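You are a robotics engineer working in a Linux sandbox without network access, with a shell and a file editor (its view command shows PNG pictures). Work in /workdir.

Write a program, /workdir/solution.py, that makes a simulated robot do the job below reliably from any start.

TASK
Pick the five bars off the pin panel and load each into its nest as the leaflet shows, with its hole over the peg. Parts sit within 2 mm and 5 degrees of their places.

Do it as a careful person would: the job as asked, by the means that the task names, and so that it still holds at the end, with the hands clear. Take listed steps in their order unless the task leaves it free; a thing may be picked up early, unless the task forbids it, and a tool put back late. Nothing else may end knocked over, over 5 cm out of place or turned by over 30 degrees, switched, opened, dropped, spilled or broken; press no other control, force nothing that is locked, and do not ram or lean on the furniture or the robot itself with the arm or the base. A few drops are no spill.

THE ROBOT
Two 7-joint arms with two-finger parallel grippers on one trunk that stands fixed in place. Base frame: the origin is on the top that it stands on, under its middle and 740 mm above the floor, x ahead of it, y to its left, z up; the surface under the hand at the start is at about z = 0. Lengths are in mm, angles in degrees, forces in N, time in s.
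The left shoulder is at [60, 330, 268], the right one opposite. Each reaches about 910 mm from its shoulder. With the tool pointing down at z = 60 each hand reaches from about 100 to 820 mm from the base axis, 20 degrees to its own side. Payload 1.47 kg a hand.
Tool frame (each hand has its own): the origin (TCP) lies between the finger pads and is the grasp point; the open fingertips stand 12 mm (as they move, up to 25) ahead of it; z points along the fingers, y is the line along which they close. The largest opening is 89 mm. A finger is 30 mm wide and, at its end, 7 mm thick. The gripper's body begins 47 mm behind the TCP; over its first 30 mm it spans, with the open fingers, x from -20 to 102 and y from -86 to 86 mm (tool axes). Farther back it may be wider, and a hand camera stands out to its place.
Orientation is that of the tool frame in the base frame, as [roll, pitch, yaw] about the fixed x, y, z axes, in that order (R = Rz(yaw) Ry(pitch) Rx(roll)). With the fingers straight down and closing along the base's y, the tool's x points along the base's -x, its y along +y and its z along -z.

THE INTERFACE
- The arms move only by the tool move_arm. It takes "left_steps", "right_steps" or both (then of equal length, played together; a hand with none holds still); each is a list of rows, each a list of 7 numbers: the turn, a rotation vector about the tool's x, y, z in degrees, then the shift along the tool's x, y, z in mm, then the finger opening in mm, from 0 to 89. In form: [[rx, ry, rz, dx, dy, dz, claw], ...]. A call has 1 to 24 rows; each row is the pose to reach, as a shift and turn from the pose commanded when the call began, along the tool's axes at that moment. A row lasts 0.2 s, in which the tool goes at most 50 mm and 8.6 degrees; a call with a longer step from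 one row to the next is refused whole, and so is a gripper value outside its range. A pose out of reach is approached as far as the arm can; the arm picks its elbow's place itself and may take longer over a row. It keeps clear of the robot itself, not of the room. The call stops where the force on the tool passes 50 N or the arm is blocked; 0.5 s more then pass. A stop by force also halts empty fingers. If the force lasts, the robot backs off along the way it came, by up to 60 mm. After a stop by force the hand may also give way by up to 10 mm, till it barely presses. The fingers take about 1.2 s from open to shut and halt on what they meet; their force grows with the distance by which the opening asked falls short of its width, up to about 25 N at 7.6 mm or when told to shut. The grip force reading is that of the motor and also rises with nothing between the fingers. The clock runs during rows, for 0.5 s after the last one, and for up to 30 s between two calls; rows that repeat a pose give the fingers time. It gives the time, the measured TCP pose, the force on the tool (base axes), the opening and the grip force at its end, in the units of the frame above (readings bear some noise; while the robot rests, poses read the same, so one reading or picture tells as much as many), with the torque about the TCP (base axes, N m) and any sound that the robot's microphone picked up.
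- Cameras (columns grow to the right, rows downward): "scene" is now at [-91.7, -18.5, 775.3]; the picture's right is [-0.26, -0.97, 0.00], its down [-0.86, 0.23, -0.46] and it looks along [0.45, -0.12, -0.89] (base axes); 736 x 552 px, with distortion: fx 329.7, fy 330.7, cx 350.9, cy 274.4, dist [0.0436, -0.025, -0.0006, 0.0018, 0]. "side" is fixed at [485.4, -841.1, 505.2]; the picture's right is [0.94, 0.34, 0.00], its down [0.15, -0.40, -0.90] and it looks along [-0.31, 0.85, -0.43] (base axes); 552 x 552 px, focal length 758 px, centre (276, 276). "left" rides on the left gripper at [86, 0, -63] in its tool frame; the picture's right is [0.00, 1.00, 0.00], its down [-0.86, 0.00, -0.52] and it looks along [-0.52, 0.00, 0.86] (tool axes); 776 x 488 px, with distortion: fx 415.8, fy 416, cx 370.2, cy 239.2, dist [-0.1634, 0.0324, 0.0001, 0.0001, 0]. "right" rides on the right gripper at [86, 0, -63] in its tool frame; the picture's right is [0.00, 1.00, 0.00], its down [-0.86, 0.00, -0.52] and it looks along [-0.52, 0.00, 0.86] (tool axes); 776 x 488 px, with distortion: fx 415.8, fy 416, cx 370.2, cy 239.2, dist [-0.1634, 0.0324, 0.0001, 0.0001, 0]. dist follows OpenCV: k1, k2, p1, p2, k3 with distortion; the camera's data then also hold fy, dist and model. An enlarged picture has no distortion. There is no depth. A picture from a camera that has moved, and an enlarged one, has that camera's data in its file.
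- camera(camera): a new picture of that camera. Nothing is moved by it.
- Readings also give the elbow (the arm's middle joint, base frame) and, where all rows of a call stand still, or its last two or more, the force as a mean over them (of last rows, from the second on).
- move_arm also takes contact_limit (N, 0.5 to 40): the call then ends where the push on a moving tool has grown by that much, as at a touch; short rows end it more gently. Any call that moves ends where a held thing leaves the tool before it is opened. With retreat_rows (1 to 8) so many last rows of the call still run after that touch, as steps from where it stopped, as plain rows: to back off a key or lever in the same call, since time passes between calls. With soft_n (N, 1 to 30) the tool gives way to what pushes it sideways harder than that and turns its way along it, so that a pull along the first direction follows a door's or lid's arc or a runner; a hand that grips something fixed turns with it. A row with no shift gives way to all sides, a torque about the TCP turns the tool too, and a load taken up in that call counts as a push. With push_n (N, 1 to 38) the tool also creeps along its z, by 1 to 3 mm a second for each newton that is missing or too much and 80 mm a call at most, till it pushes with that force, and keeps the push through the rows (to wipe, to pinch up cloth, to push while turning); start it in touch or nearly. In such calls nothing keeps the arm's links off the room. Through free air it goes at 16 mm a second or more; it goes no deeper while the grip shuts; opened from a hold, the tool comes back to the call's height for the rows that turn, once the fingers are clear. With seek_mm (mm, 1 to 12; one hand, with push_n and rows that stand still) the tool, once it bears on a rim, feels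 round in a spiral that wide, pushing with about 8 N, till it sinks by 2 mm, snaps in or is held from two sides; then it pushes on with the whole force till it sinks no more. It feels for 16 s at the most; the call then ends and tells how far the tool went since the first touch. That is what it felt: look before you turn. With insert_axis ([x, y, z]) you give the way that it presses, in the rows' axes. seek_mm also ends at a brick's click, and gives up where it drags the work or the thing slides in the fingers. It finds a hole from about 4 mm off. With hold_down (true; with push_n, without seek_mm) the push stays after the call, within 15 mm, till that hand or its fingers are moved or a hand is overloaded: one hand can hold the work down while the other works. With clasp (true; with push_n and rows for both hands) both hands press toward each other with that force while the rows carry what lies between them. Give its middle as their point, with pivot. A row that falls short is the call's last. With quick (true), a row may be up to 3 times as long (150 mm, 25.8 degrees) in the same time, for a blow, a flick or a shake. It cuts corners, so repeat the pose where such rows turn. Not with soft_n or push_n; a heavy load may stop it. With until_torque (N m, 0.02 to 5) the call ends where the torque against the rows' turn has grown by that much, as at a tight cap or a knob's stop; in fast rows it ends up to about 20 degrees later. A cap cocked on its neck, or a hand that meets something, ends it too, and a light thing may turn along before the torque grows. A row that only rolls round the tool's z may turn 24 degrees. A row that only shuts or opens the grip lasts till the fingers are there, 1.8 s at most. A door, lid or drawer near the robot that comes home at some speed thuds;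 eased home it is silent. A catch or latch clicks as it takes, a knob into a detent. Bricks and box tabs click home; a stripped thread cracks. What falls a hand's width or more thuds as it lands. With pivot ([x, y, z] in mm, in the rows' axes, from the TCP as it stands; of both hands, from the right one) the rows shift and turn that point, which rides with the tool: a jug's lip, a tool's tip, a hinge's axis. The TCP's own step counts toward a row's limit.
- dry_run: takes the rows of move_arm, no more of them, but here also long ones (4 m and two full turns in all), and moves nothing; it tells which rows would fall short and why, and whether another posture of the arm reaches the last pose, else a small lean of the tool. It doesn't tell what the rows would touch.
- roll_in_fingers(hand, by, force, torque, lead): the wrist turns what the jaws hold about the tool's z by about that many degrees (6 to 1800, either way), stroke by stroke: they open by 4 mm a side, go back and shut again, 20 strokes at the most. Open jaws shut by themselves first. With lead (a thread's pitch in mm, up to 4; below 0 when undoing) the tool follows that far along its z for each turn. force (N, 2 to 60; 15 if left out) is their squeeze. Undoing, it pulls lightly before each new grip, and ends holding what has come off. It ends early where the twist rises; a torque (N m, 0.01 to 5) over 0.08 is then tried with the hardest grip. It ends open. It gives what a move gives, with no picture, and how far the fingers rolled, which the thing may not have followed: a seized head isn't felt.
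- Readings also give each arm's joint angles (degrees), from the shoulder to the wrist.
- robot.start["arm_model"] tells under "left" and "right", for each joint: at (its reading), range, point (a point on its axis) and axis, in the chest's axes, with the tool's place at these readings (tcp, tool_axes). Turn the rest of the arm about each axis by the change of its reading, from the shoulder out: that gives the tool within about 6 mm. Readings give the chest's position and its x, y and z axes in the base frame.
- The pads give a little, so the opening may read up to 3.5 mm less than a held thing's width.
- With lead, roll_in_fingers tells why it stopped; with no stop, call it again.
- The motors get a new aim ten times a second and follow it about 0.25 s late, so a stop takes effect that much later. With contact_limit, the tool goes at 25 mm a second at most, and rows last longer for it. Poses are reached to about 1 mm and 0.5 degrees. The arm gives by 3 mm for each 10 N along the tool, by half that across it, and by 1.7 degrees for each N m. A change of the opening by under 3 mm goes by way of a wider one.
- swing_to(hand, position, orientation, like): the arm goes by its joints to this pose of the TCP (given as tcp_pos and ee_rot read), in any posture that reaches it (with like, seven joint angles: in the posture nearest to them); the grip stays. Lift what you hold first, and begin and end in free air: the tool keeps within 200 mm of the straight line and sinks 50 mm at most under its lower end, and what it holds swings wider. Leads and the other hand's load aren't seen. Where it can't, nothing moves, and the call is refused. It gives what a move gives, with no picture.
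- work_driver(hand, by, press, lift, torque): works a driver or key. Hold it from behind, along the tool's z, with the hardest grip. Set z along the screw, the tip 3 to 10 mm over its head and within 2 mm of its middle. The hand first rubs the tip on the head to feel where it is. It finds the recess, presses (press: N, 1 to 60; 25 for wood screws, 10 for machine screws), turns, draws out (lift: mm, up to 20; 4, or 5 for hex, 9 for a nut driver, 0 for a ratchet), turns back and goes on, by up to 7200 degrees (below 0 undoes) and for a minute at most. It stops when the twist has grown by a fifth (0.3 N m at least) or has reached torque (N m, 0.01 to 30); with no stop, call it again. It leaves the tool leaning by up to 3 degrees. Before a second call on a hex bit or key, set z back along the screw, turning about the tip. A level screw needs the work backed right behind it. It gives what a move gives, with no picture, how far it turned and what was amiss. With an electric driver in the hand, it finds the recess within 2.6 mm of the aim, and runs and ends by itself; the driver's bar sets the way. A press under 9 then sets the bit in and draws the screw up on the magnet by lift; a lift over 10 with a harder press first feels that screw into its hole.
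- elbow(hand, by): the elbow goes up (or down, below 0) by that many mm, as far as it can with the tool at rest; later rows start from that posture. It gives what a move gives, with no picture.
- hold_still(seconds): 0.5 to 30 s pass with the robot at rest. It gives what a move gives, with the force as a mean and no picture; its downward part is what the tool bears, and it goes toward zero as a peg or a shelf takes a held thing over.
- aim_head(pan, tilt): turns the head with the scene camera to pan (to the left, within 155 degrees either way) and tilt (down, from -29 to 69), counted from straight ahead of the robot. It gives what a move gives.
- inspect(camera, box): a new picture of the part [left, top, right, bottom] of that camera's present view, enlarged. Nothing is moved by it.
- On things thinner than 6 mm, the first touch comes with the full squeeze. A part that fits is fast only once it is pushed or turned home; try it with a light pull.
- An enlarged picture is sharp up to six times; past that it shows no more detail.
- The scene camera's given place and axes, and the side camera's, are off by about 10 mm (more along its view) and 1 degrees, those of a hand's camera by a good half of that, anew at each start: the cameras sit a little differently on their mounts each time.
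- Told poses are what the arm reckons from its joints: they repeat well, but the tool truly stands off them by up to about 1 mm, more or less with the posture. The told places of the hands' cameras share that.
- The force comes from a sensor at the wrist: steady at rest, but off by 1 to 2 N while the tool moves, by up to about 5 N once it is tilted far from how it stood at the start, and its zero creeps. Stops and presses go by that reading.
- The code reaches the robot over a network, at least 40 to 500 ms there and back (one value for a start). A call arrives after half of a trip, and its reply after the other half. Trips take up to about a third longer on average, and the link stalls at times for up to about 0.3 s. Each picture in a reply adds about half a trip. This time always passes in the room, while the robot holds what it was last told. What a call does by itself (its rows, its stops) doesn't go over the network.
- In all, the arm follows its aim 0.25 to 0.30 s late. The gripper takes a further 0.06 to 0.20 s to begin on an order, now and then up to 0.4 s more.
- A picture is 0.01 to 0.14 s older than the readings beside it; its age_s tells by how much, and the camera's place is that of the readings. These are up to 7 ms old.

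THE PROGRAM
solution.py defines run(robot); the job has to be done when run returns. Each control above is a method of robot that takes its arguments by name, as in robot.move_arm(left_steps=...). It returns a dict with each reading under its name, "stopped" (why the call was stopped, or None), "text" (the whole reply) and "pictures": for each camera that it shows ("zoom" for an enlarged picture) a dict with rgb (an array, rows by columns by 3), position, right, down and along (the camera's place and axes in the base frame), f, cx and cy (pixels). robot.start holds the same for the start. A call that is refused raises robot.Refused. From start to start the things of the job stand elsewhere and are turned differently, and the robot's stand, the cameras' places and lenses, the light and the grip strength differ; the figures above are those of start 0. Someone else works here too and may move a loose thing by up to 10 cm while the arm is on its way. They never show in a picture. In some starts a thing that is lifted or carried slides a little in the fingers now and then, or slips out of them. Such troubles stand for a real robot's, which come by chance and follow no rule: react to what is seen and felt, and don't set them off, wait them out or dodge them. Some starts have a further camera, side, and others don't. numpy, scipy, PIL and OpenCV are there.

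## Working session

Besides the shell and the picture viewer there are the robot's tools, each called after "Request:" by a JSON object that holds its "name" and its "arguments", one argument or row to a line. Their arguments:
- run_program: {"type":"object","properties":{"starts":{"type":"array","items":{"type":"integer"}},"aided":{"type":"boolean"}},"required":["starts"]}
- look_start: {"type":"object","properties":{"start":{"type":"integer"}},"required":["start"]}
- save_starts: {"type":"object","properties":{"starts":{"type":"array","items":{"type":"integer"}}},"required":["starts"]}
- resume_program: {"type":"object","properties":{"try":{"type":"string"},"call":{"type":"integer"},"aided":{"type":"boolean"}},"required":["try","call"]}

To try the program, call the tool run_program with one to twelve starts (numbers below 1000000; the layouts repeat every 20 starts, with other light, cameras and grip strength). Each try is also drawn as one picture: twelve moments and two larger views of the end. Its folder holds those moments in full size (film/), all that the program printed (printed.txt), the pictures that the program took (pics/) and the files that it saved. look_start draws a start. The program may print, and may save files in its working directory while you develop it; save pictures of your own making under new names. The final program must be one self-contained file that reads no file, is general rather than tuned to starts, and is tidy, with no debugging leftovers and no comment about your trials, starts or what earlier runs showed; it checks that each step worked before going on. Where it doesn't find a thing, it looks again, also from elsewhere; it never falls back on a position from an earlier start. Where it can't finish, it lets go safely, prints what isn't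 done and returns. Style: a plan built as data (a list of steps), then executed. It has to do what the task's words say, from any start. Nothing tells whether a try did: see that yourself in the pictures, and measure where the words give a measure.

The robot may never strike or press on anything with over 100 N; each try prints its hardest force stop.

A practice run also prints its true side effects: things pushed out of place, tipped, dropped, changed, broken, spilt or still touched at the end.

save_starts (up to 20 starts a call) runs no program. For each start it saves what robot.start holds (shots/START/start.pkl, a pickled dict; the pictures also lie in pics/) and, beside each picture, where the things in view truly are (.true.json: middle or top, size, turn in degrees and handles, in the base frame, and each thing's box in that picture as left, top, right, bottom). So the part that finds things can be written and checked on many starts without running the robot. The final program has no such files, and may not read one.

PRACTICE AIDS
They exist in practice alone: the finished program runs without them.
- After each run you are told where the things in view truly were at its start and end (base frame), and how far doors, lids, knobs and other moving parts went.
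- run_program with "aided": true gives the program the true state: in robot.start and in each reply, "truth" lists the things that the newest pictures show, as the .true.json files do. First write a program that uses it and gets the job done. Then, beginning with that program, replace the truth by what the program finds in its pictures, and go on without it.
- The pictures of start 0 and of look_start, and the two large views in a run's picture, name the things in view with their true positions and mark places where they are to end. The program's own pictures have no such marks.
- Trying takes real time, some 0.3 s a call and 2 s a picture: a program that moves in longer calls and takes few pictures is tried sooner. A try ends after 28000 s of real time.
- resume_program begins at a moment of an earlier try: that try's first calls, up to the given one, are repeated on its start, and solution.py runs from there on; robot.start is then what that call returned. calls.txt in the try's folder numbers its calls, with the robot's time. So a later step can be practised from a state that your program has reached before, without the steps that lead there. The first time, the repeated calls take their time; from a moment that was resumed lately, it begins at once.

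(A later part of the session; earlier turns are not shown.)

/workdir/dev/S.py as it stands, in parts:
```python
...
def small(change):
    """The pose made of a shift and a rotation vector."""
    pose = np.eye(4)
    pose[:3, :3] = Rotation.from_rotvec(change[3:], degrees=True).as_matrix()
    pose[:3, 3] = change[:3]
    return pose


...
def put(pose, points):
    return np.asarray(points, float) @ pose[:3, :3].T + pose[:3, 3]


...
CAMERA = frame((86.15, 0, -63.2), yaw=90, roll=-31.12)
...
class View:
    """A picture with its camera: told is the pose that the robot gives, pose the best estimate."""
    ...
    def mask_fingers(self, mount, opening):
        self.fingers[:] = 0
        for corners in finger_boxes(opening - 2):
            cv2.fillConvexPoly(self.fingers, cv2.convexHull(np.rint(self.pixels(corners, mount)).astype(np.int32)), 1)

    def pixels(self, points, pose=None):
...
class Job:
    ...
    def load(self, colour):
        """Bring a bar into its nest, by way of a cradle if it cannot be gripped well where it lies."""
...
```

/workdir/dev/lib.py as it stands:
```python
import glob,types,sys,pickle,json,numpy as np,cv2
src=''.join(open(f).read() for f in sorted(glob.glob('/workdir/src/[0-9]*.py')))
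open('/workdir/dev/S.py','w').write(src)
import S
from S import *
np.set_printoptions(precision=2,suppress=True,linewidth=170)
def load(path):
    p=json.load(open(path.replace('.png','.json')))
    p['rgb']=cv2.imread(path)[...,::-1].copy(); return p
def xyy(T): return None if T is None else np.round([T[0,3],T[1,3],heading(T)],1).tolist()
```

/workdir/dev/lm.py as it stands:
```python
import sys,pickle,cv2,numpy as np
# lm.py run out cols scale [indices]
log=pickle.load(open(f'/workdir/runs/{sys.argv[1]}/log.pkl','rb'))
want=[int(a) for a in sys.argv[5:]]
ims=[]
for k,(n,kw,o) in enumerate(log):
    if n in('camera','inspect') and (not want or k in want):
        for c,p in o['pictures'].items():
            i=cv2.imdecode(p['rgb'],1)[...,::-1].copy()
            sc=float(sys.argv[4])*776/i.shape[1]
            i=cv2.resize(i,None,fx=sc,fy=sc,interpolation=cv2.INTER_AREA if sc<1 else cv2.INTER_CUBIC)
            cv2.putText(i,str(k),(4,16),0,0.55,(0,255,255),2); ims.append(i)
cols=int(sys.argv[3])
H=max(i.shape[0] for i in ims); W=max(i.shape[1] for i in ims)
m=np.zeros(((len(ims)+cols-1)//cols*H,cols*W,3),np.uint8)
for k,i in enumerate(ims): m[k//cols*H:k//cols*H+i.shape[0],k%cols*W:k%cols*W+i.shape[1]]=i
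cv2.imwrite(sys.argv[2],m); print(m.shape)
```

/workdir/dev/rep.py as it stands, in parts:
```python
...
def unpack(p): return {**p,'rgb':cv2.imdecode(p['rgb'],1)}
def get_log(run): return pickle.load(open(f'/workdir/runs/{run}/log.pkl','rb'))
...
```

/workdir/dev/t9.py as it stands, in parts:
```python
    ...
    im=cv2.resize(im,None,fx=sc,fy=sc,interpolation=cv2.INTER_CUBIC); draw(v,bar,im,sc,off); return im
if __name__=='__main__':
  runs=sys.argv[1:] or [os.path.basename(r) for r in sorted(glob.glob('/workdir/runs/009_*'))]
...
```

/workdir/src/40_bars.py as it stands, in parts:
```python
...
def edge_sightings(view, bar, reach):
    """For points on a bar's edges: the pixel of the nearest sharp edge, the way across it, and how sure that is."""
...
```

```bash
cd /workdir && python dev/lm.py 012_start3 dev/a.png 2 1.0 117 126 127 176; python - <<'E'
import pickle
log=pickle.load(open('/workdir/runs/012_start3/log.pkl','rb'))
for k in (180,182,183): print(k,log[k][2]['right_joint angles'],log[k][2]['right_elbow'],[l for l in log[k][2]['text'].split('\n') if ':' not in l[:26] or 'reach' in l])
import numpy as np
print(log[181][2]['text']); print(np.round(log[181][1]['right_steps'],0))
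log=pickle.load(open('/workdir/runs/012_start6/log.pkl','rb'))
print(log[88][2].get('right_joint angles'),log[88][2].get('right_tcp_pos'),log[88][2].get('right_ee_rot'))
for k in range(89,99): print(k,log[k][0],log[k][2]['text'][:300])
E
```

```text
(976, 1552, 3)
180 [48.2, -46.2, 36.5, 169.3, 31.8, 55.2, 15.3] [-84.9, -445.1, 501.1] ["right joints allow a turn about the tool's z of: [190.0, -260.0]"]
182 [24.8, -67.3, 59.2, 166.4, 55.2, 74.4, 146.7] [-194.9, -397.9, 405.9] ["right joints allow a turn about the tool's z of: [40.0, -360.0]"]
183 [26.2, -64.2, 49.5, 171.3, 46.8, 69.9, 168.4] [-181.1, -404.0, 426.2] ["right hand out of reach, approached as far as the arm can: row 6 (row 6: the arm would meet the robot's body; short by 7.0 mm and 0.0 degrees)", "right joints allow a turn about the tool's z of: [0.0, -360.0]"]
every row is in reach
[[  0.   0.   6.   0.   0.   0.   0.]
 [  0.   0.  19.   0.   0.   0.   0.]
 [  0.   0.  31.   0.   0.   0.   0.]
 [  0.   0.  44.   0.   0.   0.   0.]
 [  0.   0.  56.   0.   0.   0.   0.]
 [  0.   0.  69.   0.   0.   0.   0.]
 [  0.   0.  82.   0.   0.   0.   0.]
 [  0.   0.  94.   0.   0.   0.   0.]
 [  0.   0. 107.   0.   0.   0.   0.]
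 [  0.   0. 119.   0.   0.   0.   0.]
 [  0.   0. 132.   0.   0.   0.   0.]
 [  0.   0. 144.   0.   0.   0.   0.]
 [  0.   0. 157.   0.   0.   0.   0.]
 [  0.   0. 169.   0.   0.   0.   0.]
 [  0.   0. 176.   2.  27.  -0.   0.]
 [  0.   0. 176.   7.  82.  -0.   0.]
 [  0.   0. 176.  11. 137.  -1.   0.]
 [  0.   0. 176.  15. 192.  -1.   0.]
 [  0.   0. 176.  20. 247.  -1.   0.]
 [  0.   0. 176.  24. 302.  -1.   0.]
 [  0.   0. 176.  29. 357.  -2.   0.]
 [  0.   0. 176.  33. 412.  -2.   0.]
 [  0.   0. 176.  37. 467.  -2.   0.]
 [  0.   0. 176.  40. 494.  40.   0.]]
[-15.7, -50.0, -15.7, 172.2, -17.3, 66.1, 163.3] [211.5, -434.5, 119.4] [180.0, -9.0, 180.0]
89 camera taken
90 dry_run right hand would fall short: row 18, 19, 20, 21, 22, 23, 24 (row 18: joint 2, 4 at its end (1 is at the shoulder); short by 34.0 mm and 217.0 degrees; another posture of the arm reaches the last pose)
91 dry_run right hand would fall short: row 24 (row 24: the arm would meet the robot's body; short by 43.0 mm and 256.0 degrees; another posture of the arm reaches the last pose)
92 dry_run right hand would fall short: row 2, 3, 4, 5, 6, 7, 8, 9, 10, 11, 12, 13, 14, 15, 16, 17, 18, 19, 20, 21, 22, 23, 24 (row 2: the arm would meet the robot's body; short by 28.0 mm and 0.0 degrees; another posture of the arm reaches the last pose)
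93 dry_run right hand would fall short: row 2, 3, 4, 5, 6, 7, 8, 9, 10, 11, 12, 13, 14, 15, 16, 17, 18, 19, 20, 21, 22, 23, 24 (row 2: the arm would meet the robot's body; short by 39.0 mm and 1.0 degrees; another posture of the arm reaches the last pose)
94 dry_run right hand would fall short: row 18, 19, 20, 21, 22, 23, 24 (row 18: joint 2, 4 at its end (1 is at the shoulder); short by 14.0 mm and 167.0 degrees; another posture of the arm reaches the last pose)
95 dry_run right hand would fall short: row 24 (row 24: the arm would meet the robot's body; short by 79.0 mm and 218.0 degrees; another posture of the arm reaches the last pose)
96 dry_run right hand would fall short: row 2, 3, 4, 5, 6, 7, 8, 9, 10, 11, 12, 22, 23, 24 (row 2: the arm would meet the robot's body; short by 10.0 mm and 0.0 degrees; another posture of the arm reaches the last pose)
97 dry_run right hand would fall short: row 3, 4, 5, 6, 7, 8, 9, 10, 11, 12, 13, 14, 15, 16, 17, 18, 19, 20, 21, 22, 23, 24 (row 3: the arm would meet the robot's body; short by 107.0 mm and 1.0 degrees; another posture of the arm reaches the last pose)
98 dry_run every row is in reach
```

View /workdir/dev/a.png

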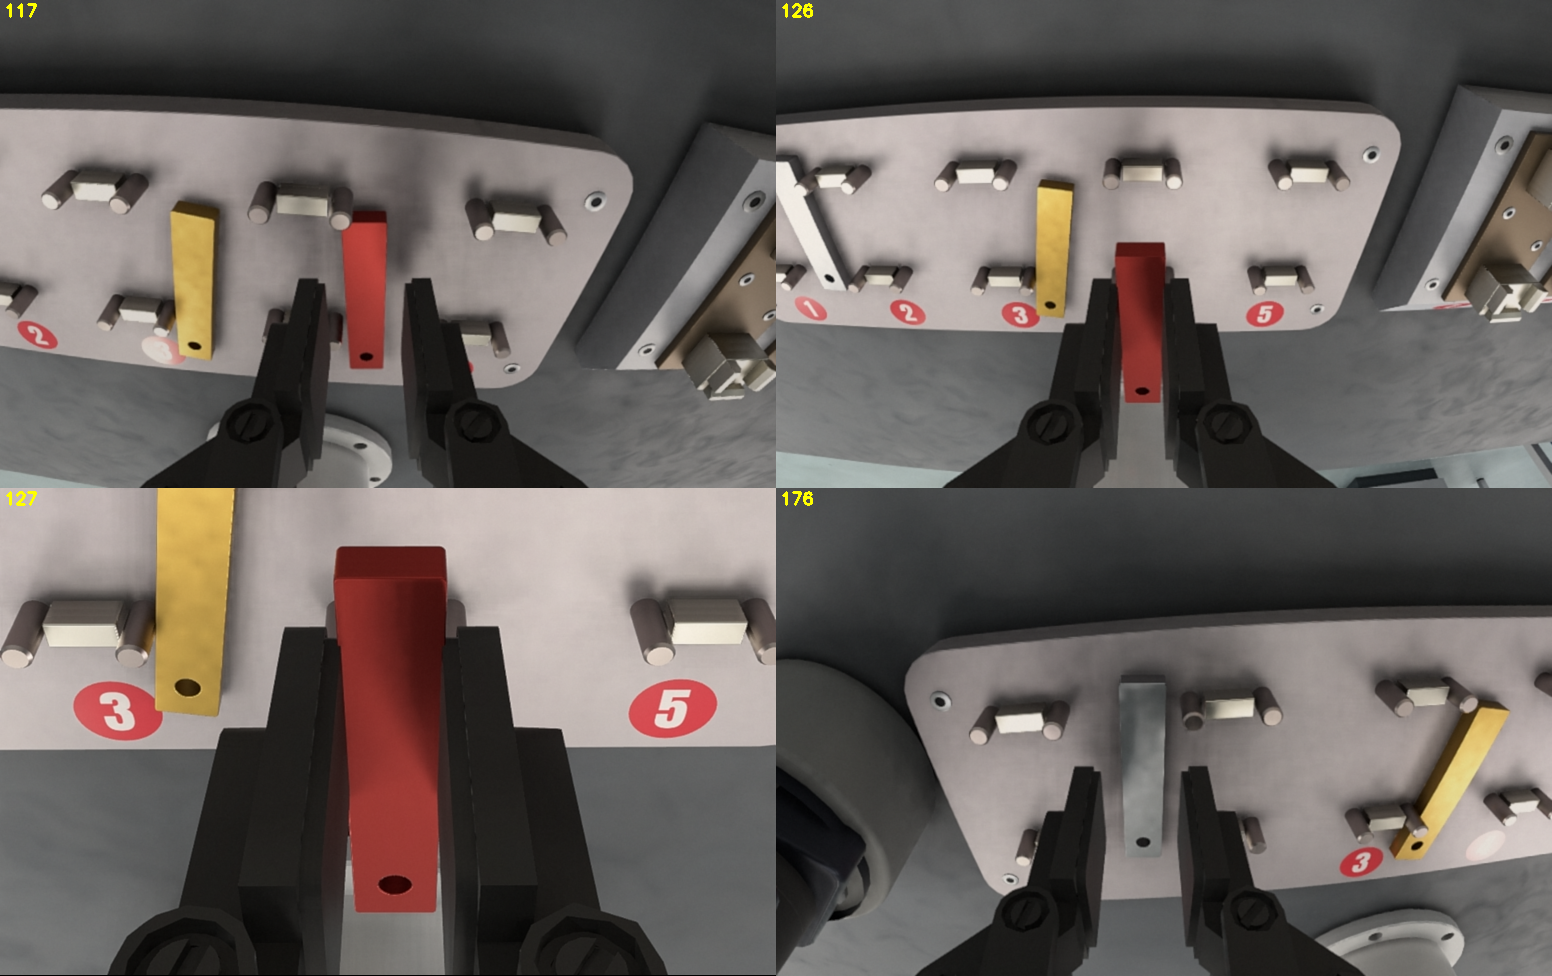

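```bash
cd /workdir/dev && cat > mkheld.py <<'E'
from rep import *
import glob,os
out=[]
for r in sys.argv[1:]:
    log=get_log(r); last=None
    for k,(n,kw,o) in enumerate(log):
        if isinstance(o,str): continue
        if 'right_tcp_pos' in o and n!='dry_run': last=o
        if n=='inspect' and o['bench']['held'] and log[k-1][0]=='camera':
            nxt=next(x[2] for x in log[k+1:] if not isinstance(x[2],str))
            out.append(dict(run=r,k=k,colour=o['bench']['held'],pics=[log[k-1][2]['pictures']['right'],o['pictures']['zoom']],mount=o['bench']['mount'],gap=last['right_finger_gap'],before=o['bench']['in_hand'],after=nxt['bench']['in_hand']))
pickle.dump(out,open('held.pkl','wb')); print(len(out))
E
python mkheld.py 012_start0 012_start1 012_start3 012_start6
cat > hd.py <<'E'
from rep import *
def near_of(e):
    m=CAMERA@small(e['mount']); vs=[View(unpack(p)) for p in e['pics']]
    for v in vs: v.pose=m; v.mask_fingers(m,e['gap'])
    return vs
E=pickle.load(open('held.pkl','rb'))
if __name__=='__main__':
    ims=[]
    for e in E[::2]:
        z=near_of(e)[1]; im=z.rgb[...,::-1].astype(np.uint8).copy()
        pts,pix,ac=edge_sightings(z,e['after'],0.3)
        for a in z.pixels(put(e['after'],pts)): cv2.circle(im,tuple(np.rint(a).astype(int)),1,(0,255,0),-1)
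        c=int(z.pixels(e['after'][:3,3])[0]); ims.append(im[:,c-80:c+80])
    ims+=[ims[0]*0]*(-len(ims)%10)
    cv2.imwrite('a.png',np.vstack([np.hstack(ims[i:i+10]) for i in range(0,len(ims),10)]))
E
python hd.py
```

```text
49
```

View /workdir/dev/a.png

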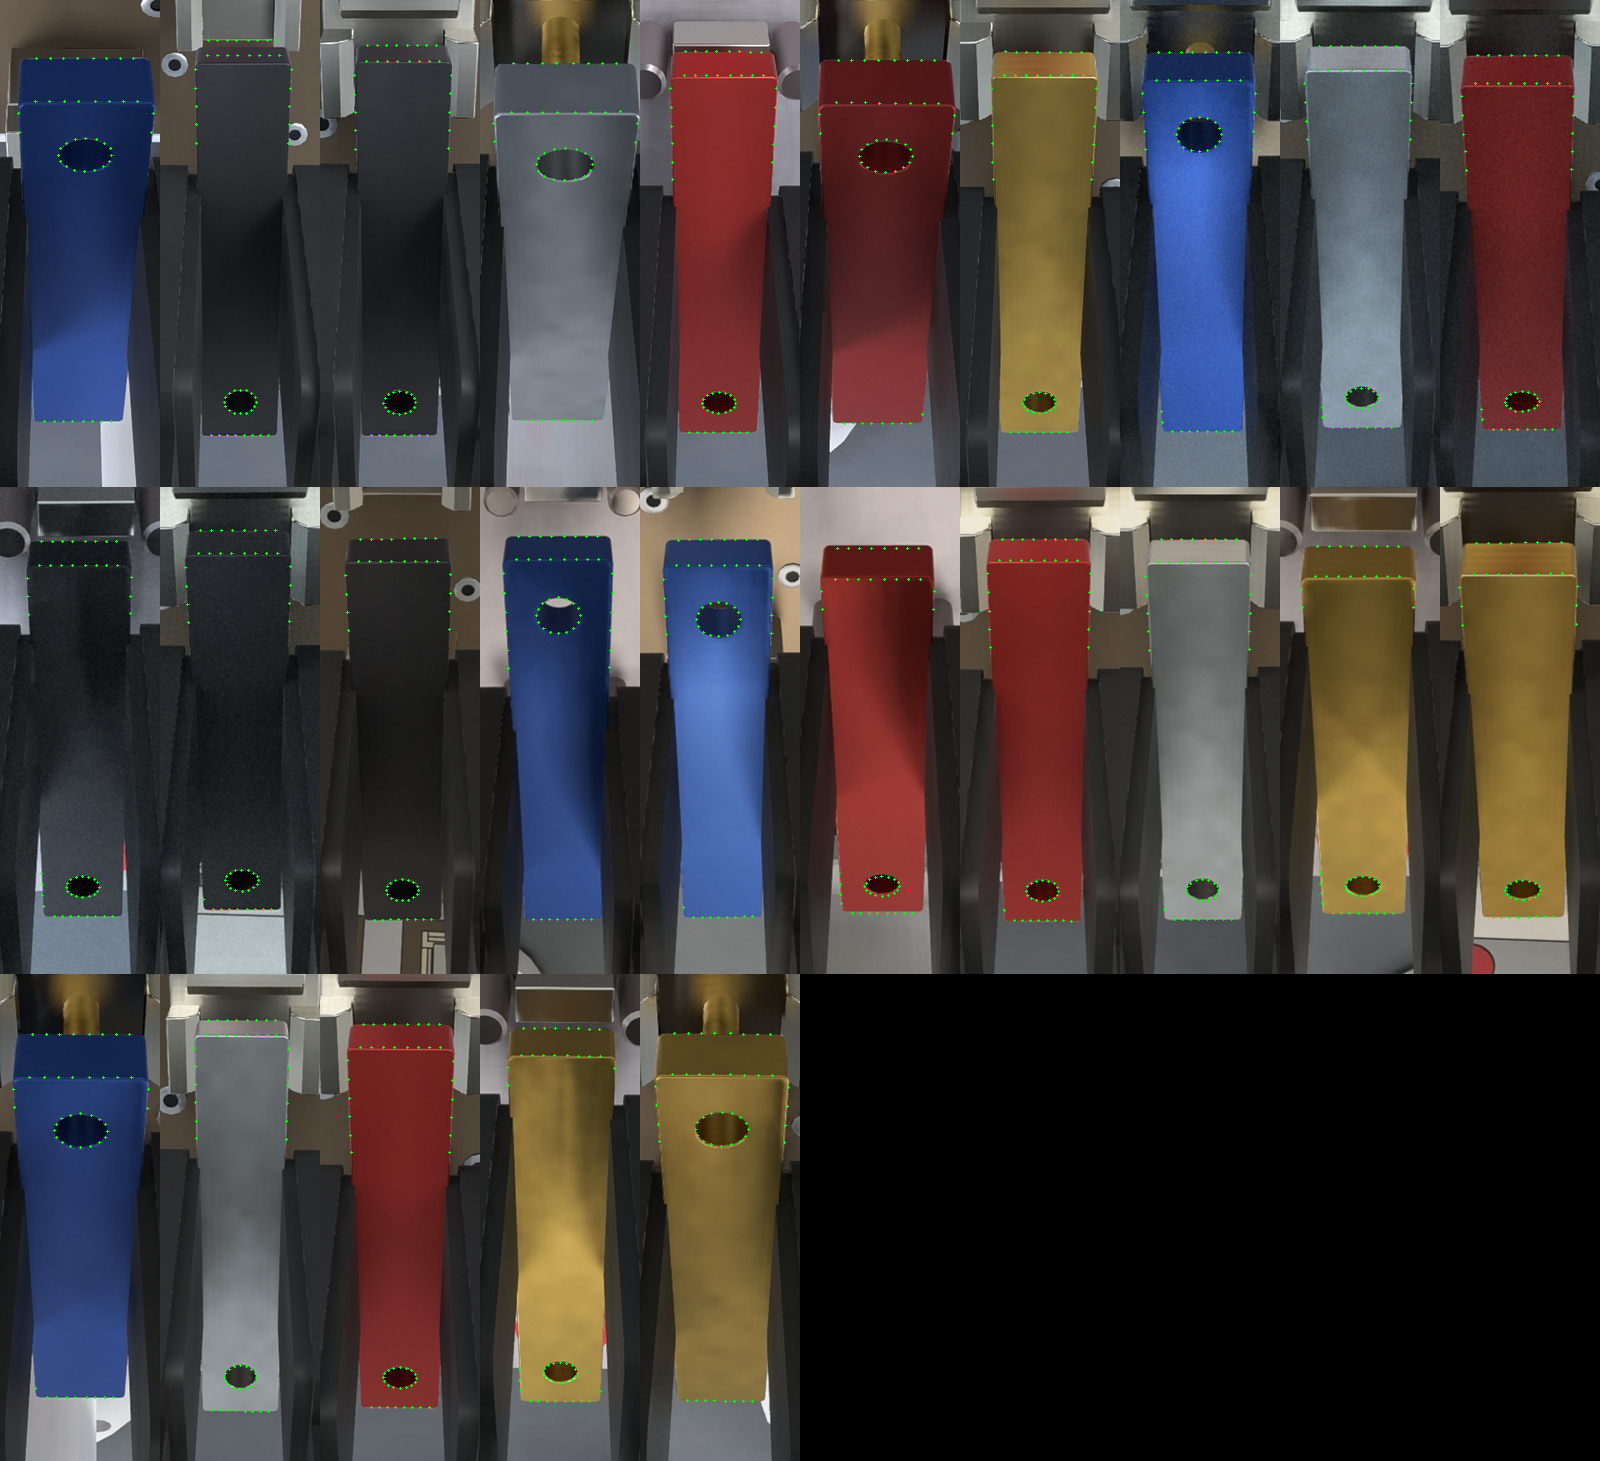

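```bash
cd /workdir && wc -l src/* && cat src/10_head.py src/20_parts.py src/30_view.py
```

```text
   80 src/10_head.py
   89 src/20_parts.py
  176 src/30_view.py
  245 src/40_bars.py
  171 src/50_bench.py
  131 src/60_arm.py
   48 src/65_grips.py
  389 src/70_job.py
 1329 total
"""Load the five drilled bars from the pin panel into their nests, as the leaflet shows.

The right hand does the work. Its camera is calibrated on the number discs and screws of the panel
and the fixture, and every later picture is tied to the same marks, so that a bar and its place are
always measured against each other. Lengths are in mm, angles in degrees, poses are 4 x 4 matrices.
"""
from collections import namedtuple
from copy import copy
from itertools import product

import cv2
import numpy as np
from scipy.optimize import least_squares, linear_sum_assignment
from scipy.spatial.transform import Rotation


class Setback(Exception):
    """A step did not work out; it may be tried again."""


class Blocked(Setback):
    """A bar cannot be taken as things lie now."""


# ---------------------------------------------------------------- geometry

def frame(xyz=(0, 0, 0), yaw=0.0, pitch=0.0, roll=0.0):
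    pose = np.eye(4)
    pose[:3, :3] = Rotation.from_euler("xyz", [roll, pitch, yaw], degrees=True).as_matrix()
    pose[:3, 3] = xyz
    return pose


def small(change):
    """The pose made of a shift and a rotation vector."""
    pose = np.eye(4)
    pose[:3, :3] = Rotation.from_rotvec(change[3:], degrees=True).as_matrix()
    pose[:3, 3] = change[:3]
    return pose


def between(start, end):
    """Shift and rotation vector that lead from one pose to another, in the axes of the first."""
    step = np.linalg.inv(start) @ end
    return np.r_[step[:3, 3], Rotation.from_matrix(step[:3, :3]).as_rotvec(degrees=True)]


def put(pose, points):
    return np.asarray(points, float) @ pose[:3, :3].T + pose[:3, 3]


def local(pose, points):
    return (np.asarray(points, float) - pose[:3, 3]) @ pose[:3, :3]


def raised(pose, by):
    return frame((0, 0, by)) @ pose


def heading(pose):
    return np.degrees(np.arctan2(pose[1, 0], pose[0, 0]))


def wrap(angle):
    return (angle + 180) % 360 - 180


def unit(vectors):
    return vectors / (np.linalg.norm(vectors, axis=-1, keepdims=True) + 1e-9)


def lattice(xs, ys, zs):
    return np.stack(np.meshgrid(xs, ys, zs, indexing="ij"), -1).reshape(-1, 3).astype(float)


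def pointing_down(xyz, yaw, lean=0.0):
    """Tool pose whose camera faces along yaw; a positive lean makes it look more steeply down."""
    return frame(xyz, yaw) @ np.diag([-1.0, 1, -1, 1]) @ frame(pitch=lean)


# ---------------------------------------------------------------- the parts' shapes
# A part's frame stands on the bench: x away from the reader of its numbers, y to the reader's left.
# A bar's frame is at its middle, with x toward the hole.

BAR_HALF = np.array([35.0, 6.5, 3.0])
HOLE_X, HOLE_RADIUS, EDGE_RADIUS = 27.0, 2.65, 0.6
STATIONS = np.array([120.0, 60.0, 0.0, -60.0, -120.0])
BAR_HULL = lattice(np.linspace(-35, 35, 15), [-6.5, 6.5], [-3, 3])
PANEL_TOP, REST_TOP, NEST_FLOOR, PEG_HEIGHT = 24.0, 31.0, 46.0, 8.0
SHEET_LEAN, SHEET_HALF_WIDTH, SHEET_HEIGHT = 30.0, 210.0, 266.0
SHEET = frame(pitch=SHEET_LEAN - 90)
PLAN_Y, PLAN_DISC_X, PLAN_BAR_X = -31.5 - 34.8 * np.arange(5), 35.0, 72.0

# A part is known by its marks, by points where it is light, and by areas that have at most a given
# share of that light. Its blocks are (x, y, half length, half width, top).
Mark = namedtuple("Mark", "pose radius kind")
Part = namedtuple("Part", "marks light dark blocks")
ROW = np.arange(-150, 151, 30)

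PANEL = Part(
    marks=[Mark(frame((-55, y, PANEL_TOP)), 9.45, "disc") for y in STATIONS]
    + [Mark(frame((x, y, 24.6)), 1.6, "screw") for x in (-52, 32) for y in (-146, 146)],
    light=np.r_[lattice([-12, 12, 42], np.add.outer(STATIONS, [-15, 15, 30]).ravel(), [PANEL_TOP]),
                lattice([-55], ROW[::2], [PANEL_TOP])],
    dark=[(lattice([-95, 65], ROW, [10]), 0.7)]
    + [(lattice([-50, -25, 0, 20, 40], [170 * end, 180 * end], [15]), 0.7) for end in (-1, 1)],
    blocks=[(-10, 0, 58, 158, PANEL_TOP)] + [(x, y, 3, 13.8, 37) for x in (-26, 26) for y in STATIONS])

FIXTURE = Part(
    marks=[Mark(frame((-61.2, y, 20.1), pitch=-36), 10.4, "disc") for y in STATIONS]
    + [Mark(frame((9 * s, y + 14 * s, 32.6)), 1.6, "screw") for y in STATIONS for s in (-1, 1)]
    + [Mark(frame((x, y, 28.6)), 1.6, "screw") for x in (-36, 38) for y in (-150, 150)],
    light=lattice([-60, -50, -20, -10, 0, 10, 20, 30], ROW[::2], [27]),
    dark=[(lattice([-6, 0, 6], np.r_[STATIONS - 14, STATIONS + 14], [32]), 0.5), (lattice([-95, 72], ROW, [10]), 0.7)]
    + [(lattice([-62, -52, 0, 50], [170 * end, 180 * end], [20]), 0.7) for end in (-1, 1)],
    blocks=[(-10, 0, 62, 158, 28)] + [(0, y, 45, 21, 32) for y in STATIONS]
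    + [(x, y, 10.5, 12.5, NEST_FLOOR + PEG_HEIGHT) for x in (-30.5, 30.5) for y in STATIONS])

LEAFLET = Part(
    marks=[Mark(SHEET @ frame((x + dx * k, y + dy * k, 0)), 5.8, "disc") for k in range(5)
           for x, y, dx, dy in ((64, 171, -5.4, -32), (PLAN_DISC_X, PLAN_Y[0], 0, -34.8), (200, 171, -5.4, -32))],
    light=put(SHEET, lattice([14, 145], np.arange(-180, 181, 30), [0])),
    dark=[(put(SHEET, lattice([66, 78], np.r_[PLAN_Y - 8, PLAN_Y + 8], [0])), 0.7), (lattice([-14], ROW, [0]), 0.8)],
    blocks=[])

PARTS = {"panel": PANEL, "fixture": FIXTURE, "leaflet": LEAFLET}
LEAFLET_BERTH = 3.0
MAST_BLOCKS = [(0, 0, 50, 50, 62), (0, 0, 32, 32, 100), (-15, 0, 88, 27, 118), (-25, 0, 40, 22, 450)]

# The gripper, in the tool frame.
CAMERA = frame((86.15, 0, -63.2), yaw=90, roll=-31.12)
FINGER_HALF_WIDTH, FINGER_THIN, FINGER_THICK, FINGER_STEP = 15.5, 7.2, 14.0, 7.0
WRIST_BEHIND, WRIST_OFFSET, WRIST_ROOM, TIGHTEST_FOLD, EASY_TWIST = 247.0, 76.0, 195.0, 144.0, 148.0
WIDE_OPEN = 89.0


def fingertip(opening):
    """How far the fingertips stand ahead of the TCP."""
    return np.interp(opening, [0, 13, 22, 35, 50, 70, 89], [24.7, 24.7, 24.4, 23.4, 21.6, 17.6, 12.0])


def finger_boxes(opening):
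    """Corners of the thin and thick part of each finger, and of its knuckle."""
    inner, tip = opening / 2, fingertip(opening)
    shapes = ((FINGER_HALF_WIDTH, 0, FINGER_THIN, tip - 45, tip),
              (10, FINGER_THIN, FINGER_THICK, tip - 45, tip - FINGER_STEP),
              (15, 2, 32, -47, tip - 32))
    return [lattice([-x, x], [side * (inner + y0), side * (inner + y1)], [z0, z1])
            for side in (-1, 1) for x, y0, y1, z0, z1 in shapes]


def finger_ends(opening):
    """Points on the faces of the fingers that lead when the hand goes down."""
    xs, tip = np.linspace(-FINGER_HALF_WIDTH, FINGER_HALF_WIDTH, 6), fingertip(opening)
    one = np.r_[lattice(xs, opening / 2 + np.array([0, FINGER_THIN]), [tip]),
                lattice(xs[[0, -1]], opening / 2 + np.array([0, FINGER_THIN]), tip - np.array([5, 10, 16])),
                lattice(np.linspace(-11, 11, 4), [opening / 2 + FINGER_THICK], [tip - FINGER_STEP])]
    return np.r_[one, one * [1, -1, 1]]


def hand_hull(opening):
    """Points on the gripper's body, knuckles, camera and wrist."""
    return np.r_[lattice([-24, 0, 24], np.linspace(-62, 62, 7), [-47, -100]),
                 lattice([-15, 15], [-opening / 2 - 48, opening / 2 + 48], [-35]),
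                 lattice([68, 86, 105], [-17, 0, 17], [-50, -95]),
                 lattice([-62], [-18, 18], [-70, -125]),
                 lattice([-50, 0, 50], [-50, 0, 50], [-150, -220, -290])]


# ---------------------------------------------------------------- pictures

class View:
    """A picture with its camera: told is the pose that the robot gives, pose the best estimate."""

    def __init__(self, picture):
        self.rgb = picture["rgb"].astype(np.float32)
        self.focal = np.array([picture["f"], picture.get("fy", picture["f"])], float)
        self.centre = np.array([picture["cx"], picture["cy"]], float) - 0.5
        self.dist = np.array(picture.get("dist", np.zeros(5)), float)
        self.size = np.array(self.rgb.shape[1::-1])
        self.told = frame(picture["position"])
        axes = np.array([picture["right"], picture["down"], picture["along"]], float).T
        self.told[:3, :3] = Rotation.from_matrix(axes).as_matrix()
        self.pose = self.told
        self.fingers = np.zeros(self.rgb.shape[:2], np.uint8)
        self.tool, self.slack, self.sightings, self.blurred = None, np.zeros(6), [], {}

    def mask_fingers(self, mount, opening):
        self.fingers[:] = 0
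        for corners in finger_boxes(opening - 2):
            cv2.fillConvexPoly(self.fingers, cv2.convexHull(np.rint(self.pixels(corners, mount)).astype(np.int32)), 1)

    def pixels(self, points, pose=None):
        p = local(self.pose if pose is None else pose, points)
        depth = np.maximum(p[..., 2], 1.0)
        x, y = np.clip(p[..., 0] / depth, -1.3, 1.3), np.clip(p[..., 1] / depth, -1.1, 1.1)
        k1, k2, p1, p2, k3 = self.dist
        r2 = x * x + y * y
        gain = 1 + r2 * (k1 + r2 * (k2 + r2 * k3))
        bent = np.stack([x * gain + 2 * p1 * x * y + p2 * (r2 + 2 * x * x),
                         y * gain + 2 * p2 * x * y + p1 * (r2 + 2 * y * y)], -1)
        return bent * self.focal + self.centre

    def at_height(self, pixels, z):
        """The points at height z that these pixels show."""
        flat = (np.asarray(pixels, float) - self.centre) / self.focal
        flat = cv2.undistortPoints(flat.reshape(-1, 1, 2), np.eye(3), self.dist).reshape(-1, 2)
        rays = np.c_[flat, np.ones(len(flat))] @ self.pose[:3, :3].T
        return self.pose[:3, 3] + rays * ((z - self.pose[2, 3]) / np.minimum(rays[:, 2:], -1e-3))

    def shows(self, points):
        """Which points lie in the picture and are not behind a finger."""
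        pixels = self.pixels(points)
        inside = np.all((pixels > 2) & (pixels < self.size - 3), axis=-1)
        column, row = np.moveaxis(np.clip(np.rint(pixels), 0, self.size - 1).astype(int), -1, 0)
        return inside & (self.fingers[row, column] == 0)

    def colours(self, points):
        """The colours at a list or a grid of points."""
        pixels = self.pixels(points).astype(np.float32)
        grid = pixels if pixels.ndim == 3 else pixels[None]
        found = cv2.remap(self.rgb, grid, None, cv2.INTER_LINEAR, borderMode=cv2.BORDER_REPLICATE)
        return found if pixels.ndim == 3 else found[0]

    def gradients(self, blur):
        """How the colours change to the right and downward, across a blur of about so many pixels."""
        blur = max(0.8, round(blur * 2.5) / 2.5)
        if blur not in self.blurred:
            image = cv2.GaussianBlur(self.rgb, (0, 0), blur) * float(np.hypot(blur, 0.7) / 1.2)
            self.blurred[blur] = [cv2.Sobel(image, -1, *order, scale=0.125) for order in ((1, 0), (0, 1))]
        return self.blurred[blur]

    def from_tool(self, mount):
        """The same picture with the tool's frame as its world."""
        view = copy(self)
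        view.pose = mount
        return view

    def scale(self, point):
        """Pixels for each mm at a point."""
        return self.focal[0] / max(np.linalg.norm(point - self.pose[:3, 3]), 1.0)


def plane(pose, half_x, half_y, step):
    """A grid of points in a pose's xy plane: rows along y, columns along x."""
    xs, ys = (np.arange(-round(h / step), round(h / step) + 1) * step for h in (half_x, half_y))
    return put(pose, np.stack(np.broadcast_arrays(xs[None], ys[:, None], 0.0), -1))


def redness(rgb):
    return (rgb[..., 0] - (rgb[..., 1] + rgb[..., 2]) / 2) / (rgb[..., 0] + 20)


def red_spots(view):
    """Pixels of the roundish red spots in a picture."""
    red = redness(cv2.GaussianBlur(view.rgb, (0, 0), 1.0))
    mask = cv2.morphologyEx((red > np.median(red) + 0.19).astype(np.uint8), cv2.MORPH_CLOSE, np.ones((3, 3)))
    spots = []
    for outline in cv2.findContours(mask, cv2.RETR_EXTERNAL, cv2.CHAIN_APPROX_NONE)[0]:
        middle, sides, _ = cv2.minAreaRect(outline)
        if 2 <= min(sides) and max(sides) < min(3 * min(sides), 110):
            spots.append(middle)
    return np.array(spots).reshape(-1, 2)


def guess_part(view, spots, part):
    """Scored rough poses of a part: its red discs vote, and its light and dark areas judge."""
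    discs = np.array([mark.pose[:3, 3] for mark in part.marks if mark.kind == "disc"])
    seen = np.array([view.at_height(spots, z) for z in discs[:, 2]])[..., :2] @ [1, 1j]
    model = discs[:, :2] @ [1, 1j]
    pairings = {}
    for yaw in np.arange(-180, 180, 2.5):
        origins = seen - model[:, None] * np.exp(1j * np.radians(yaw))
        misses = np.abs(origins.reshape(-1, 1, 1) - origins)
        hits = misses.min(2) < 8
        for k in np.flatnonzero(hits.sum(1) >= max(3, 0.45 * len(discs))):
            rows = np.flatnonzero(hits[k])
            pairings[tuple(rows), tuple(misses[k].argmin(1)[rows])] = None
    for rows, columns in pairings:
        a, b = model[list(rows)], seen[rows, columns]
        turn = np.angle(np.sum((b - b.mean()) * np.conj(a - a.mean())))
        origin = b.mean() - a.mean() * np.exp(1j * turn)
        pose = frame((origin.real, origin.imag, 0), np.degrees(turn))
        areas = [(put(pose, points), level) for points, level in [(part.light, 0.7)] + part.dark]
        blues = [(view.colours(points)[view.shows(points), 2], level) for points, level in areas]
        if len(blues[0][0]) < 12 or sum(len(blue) > 3 for blue, _ in blues) < 3:
            continue
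        white = np.percentile(blues[0][0], 70)
        light, *dark = [np.clip((blue / white - level) / 0.25 + 0.5, 0, 1).mean() for blue, level in blues if len(blue) > 3]
        likeness = light - (np.mean(dark) + max(dark)) / 2
        miss = np.abs(a * np.exp(1j * turn) + origin - b).mean()
        if likeness > 0.35:
            yield likeness + 0.5 * len(rows) / len(discs) - 0.03 * miss, pose


def find_parts(view):
    """Rough poses of the parts in a picture. Where two claim one place, the better likeness has it."""
    spots = red_spots(view)
    if len(spots) < 3:
        return {}
    guesses = [(score, name, pose) for name, part in PARTS.items() for score, pose in guess_part(view, spots, part)]
    found = {}
    for _, name, pose in sorted(guesses, key=lambda guess: -guess[0]):
        if is_new(name, pose, found):
            found[name] = pose
    return found


def is_new(name, pose, found):
    """Whether a part is not among those found, and claims none of their discs."""
    def discs(name, pose):
        return np.array([(pose @ mark.pose)[:2, 3] for mark in PARTS[name].marks if mark.kind == "disc"])

    return name not in found and all(np.linalg.norm(discs(name, pose)[:, None] - discs(*other), axis=2).min() > 35
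                                     for other in found.items())


def sight_mark(view, pose, mark, reach):
    """The pixel of a disc's or screw's middle, looked for within reach of its expected pose, or None."""
    if not view.shows(put(pose, lattice([-1, 1], [-1, 1], [0]) * mark.radius)).all():
        return None
    facing = pose[:3, 2] @ unit(view.pose[:3, 3] - pose[:3, 3])
    if facing < 0.35 or view.scale(pose[:3, 3]) * mark.radius < 1.7:
        return None
    step = mark.radius / 10
    outer = mark.radius * (1.25 if mark.kind == "disc" else 1.8)
    rgb = view.colours(plane(pose, outer + reach, outer + reach, step))
    image = redness(rgb) if mark.kind == "disc" else -rgb.mean(2)
    r = np.linalg.norm(plane(np.eye(4), outer, outer, step), axis=2)
    template = np.clip((mark.radius - r) / (2 * step), -1, 1).astype(np.float32)
    used = ((r < outer) & ((r > 0.78 * mark.radius) | (mark.kind == "screw"))).astype(np.float32)
    match = np.nan_to_num(cv2.matchTemplate(image, template, cv2.TM_CCOEFF_NORMED, mask=used), posinf=0, neginf=0)
    row, column = np.unravel_index(match.argmax(), match.shape)
    if match[row, column] < 0.8 or not (0 < row < len(match) - 1 and 0 < column < len(match) - 1):
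        return None
    offset = np.array([column + summit(*match[row, column - 1:column + 2]),
                       row + summit(*match[row - 1:row + 2, column])]) - (len(match) - 1) / 2
    return view.pixels(put(pose, np.r_[offset * step, 0]))


def summit(before, top, after):
    """Where the parabola through three neighbouring values peaks."""
    return np.clip(0.5 * (before - after) / np.minimum(before - 2 * top + after, -1e-9), -0.5, 0.5)
```

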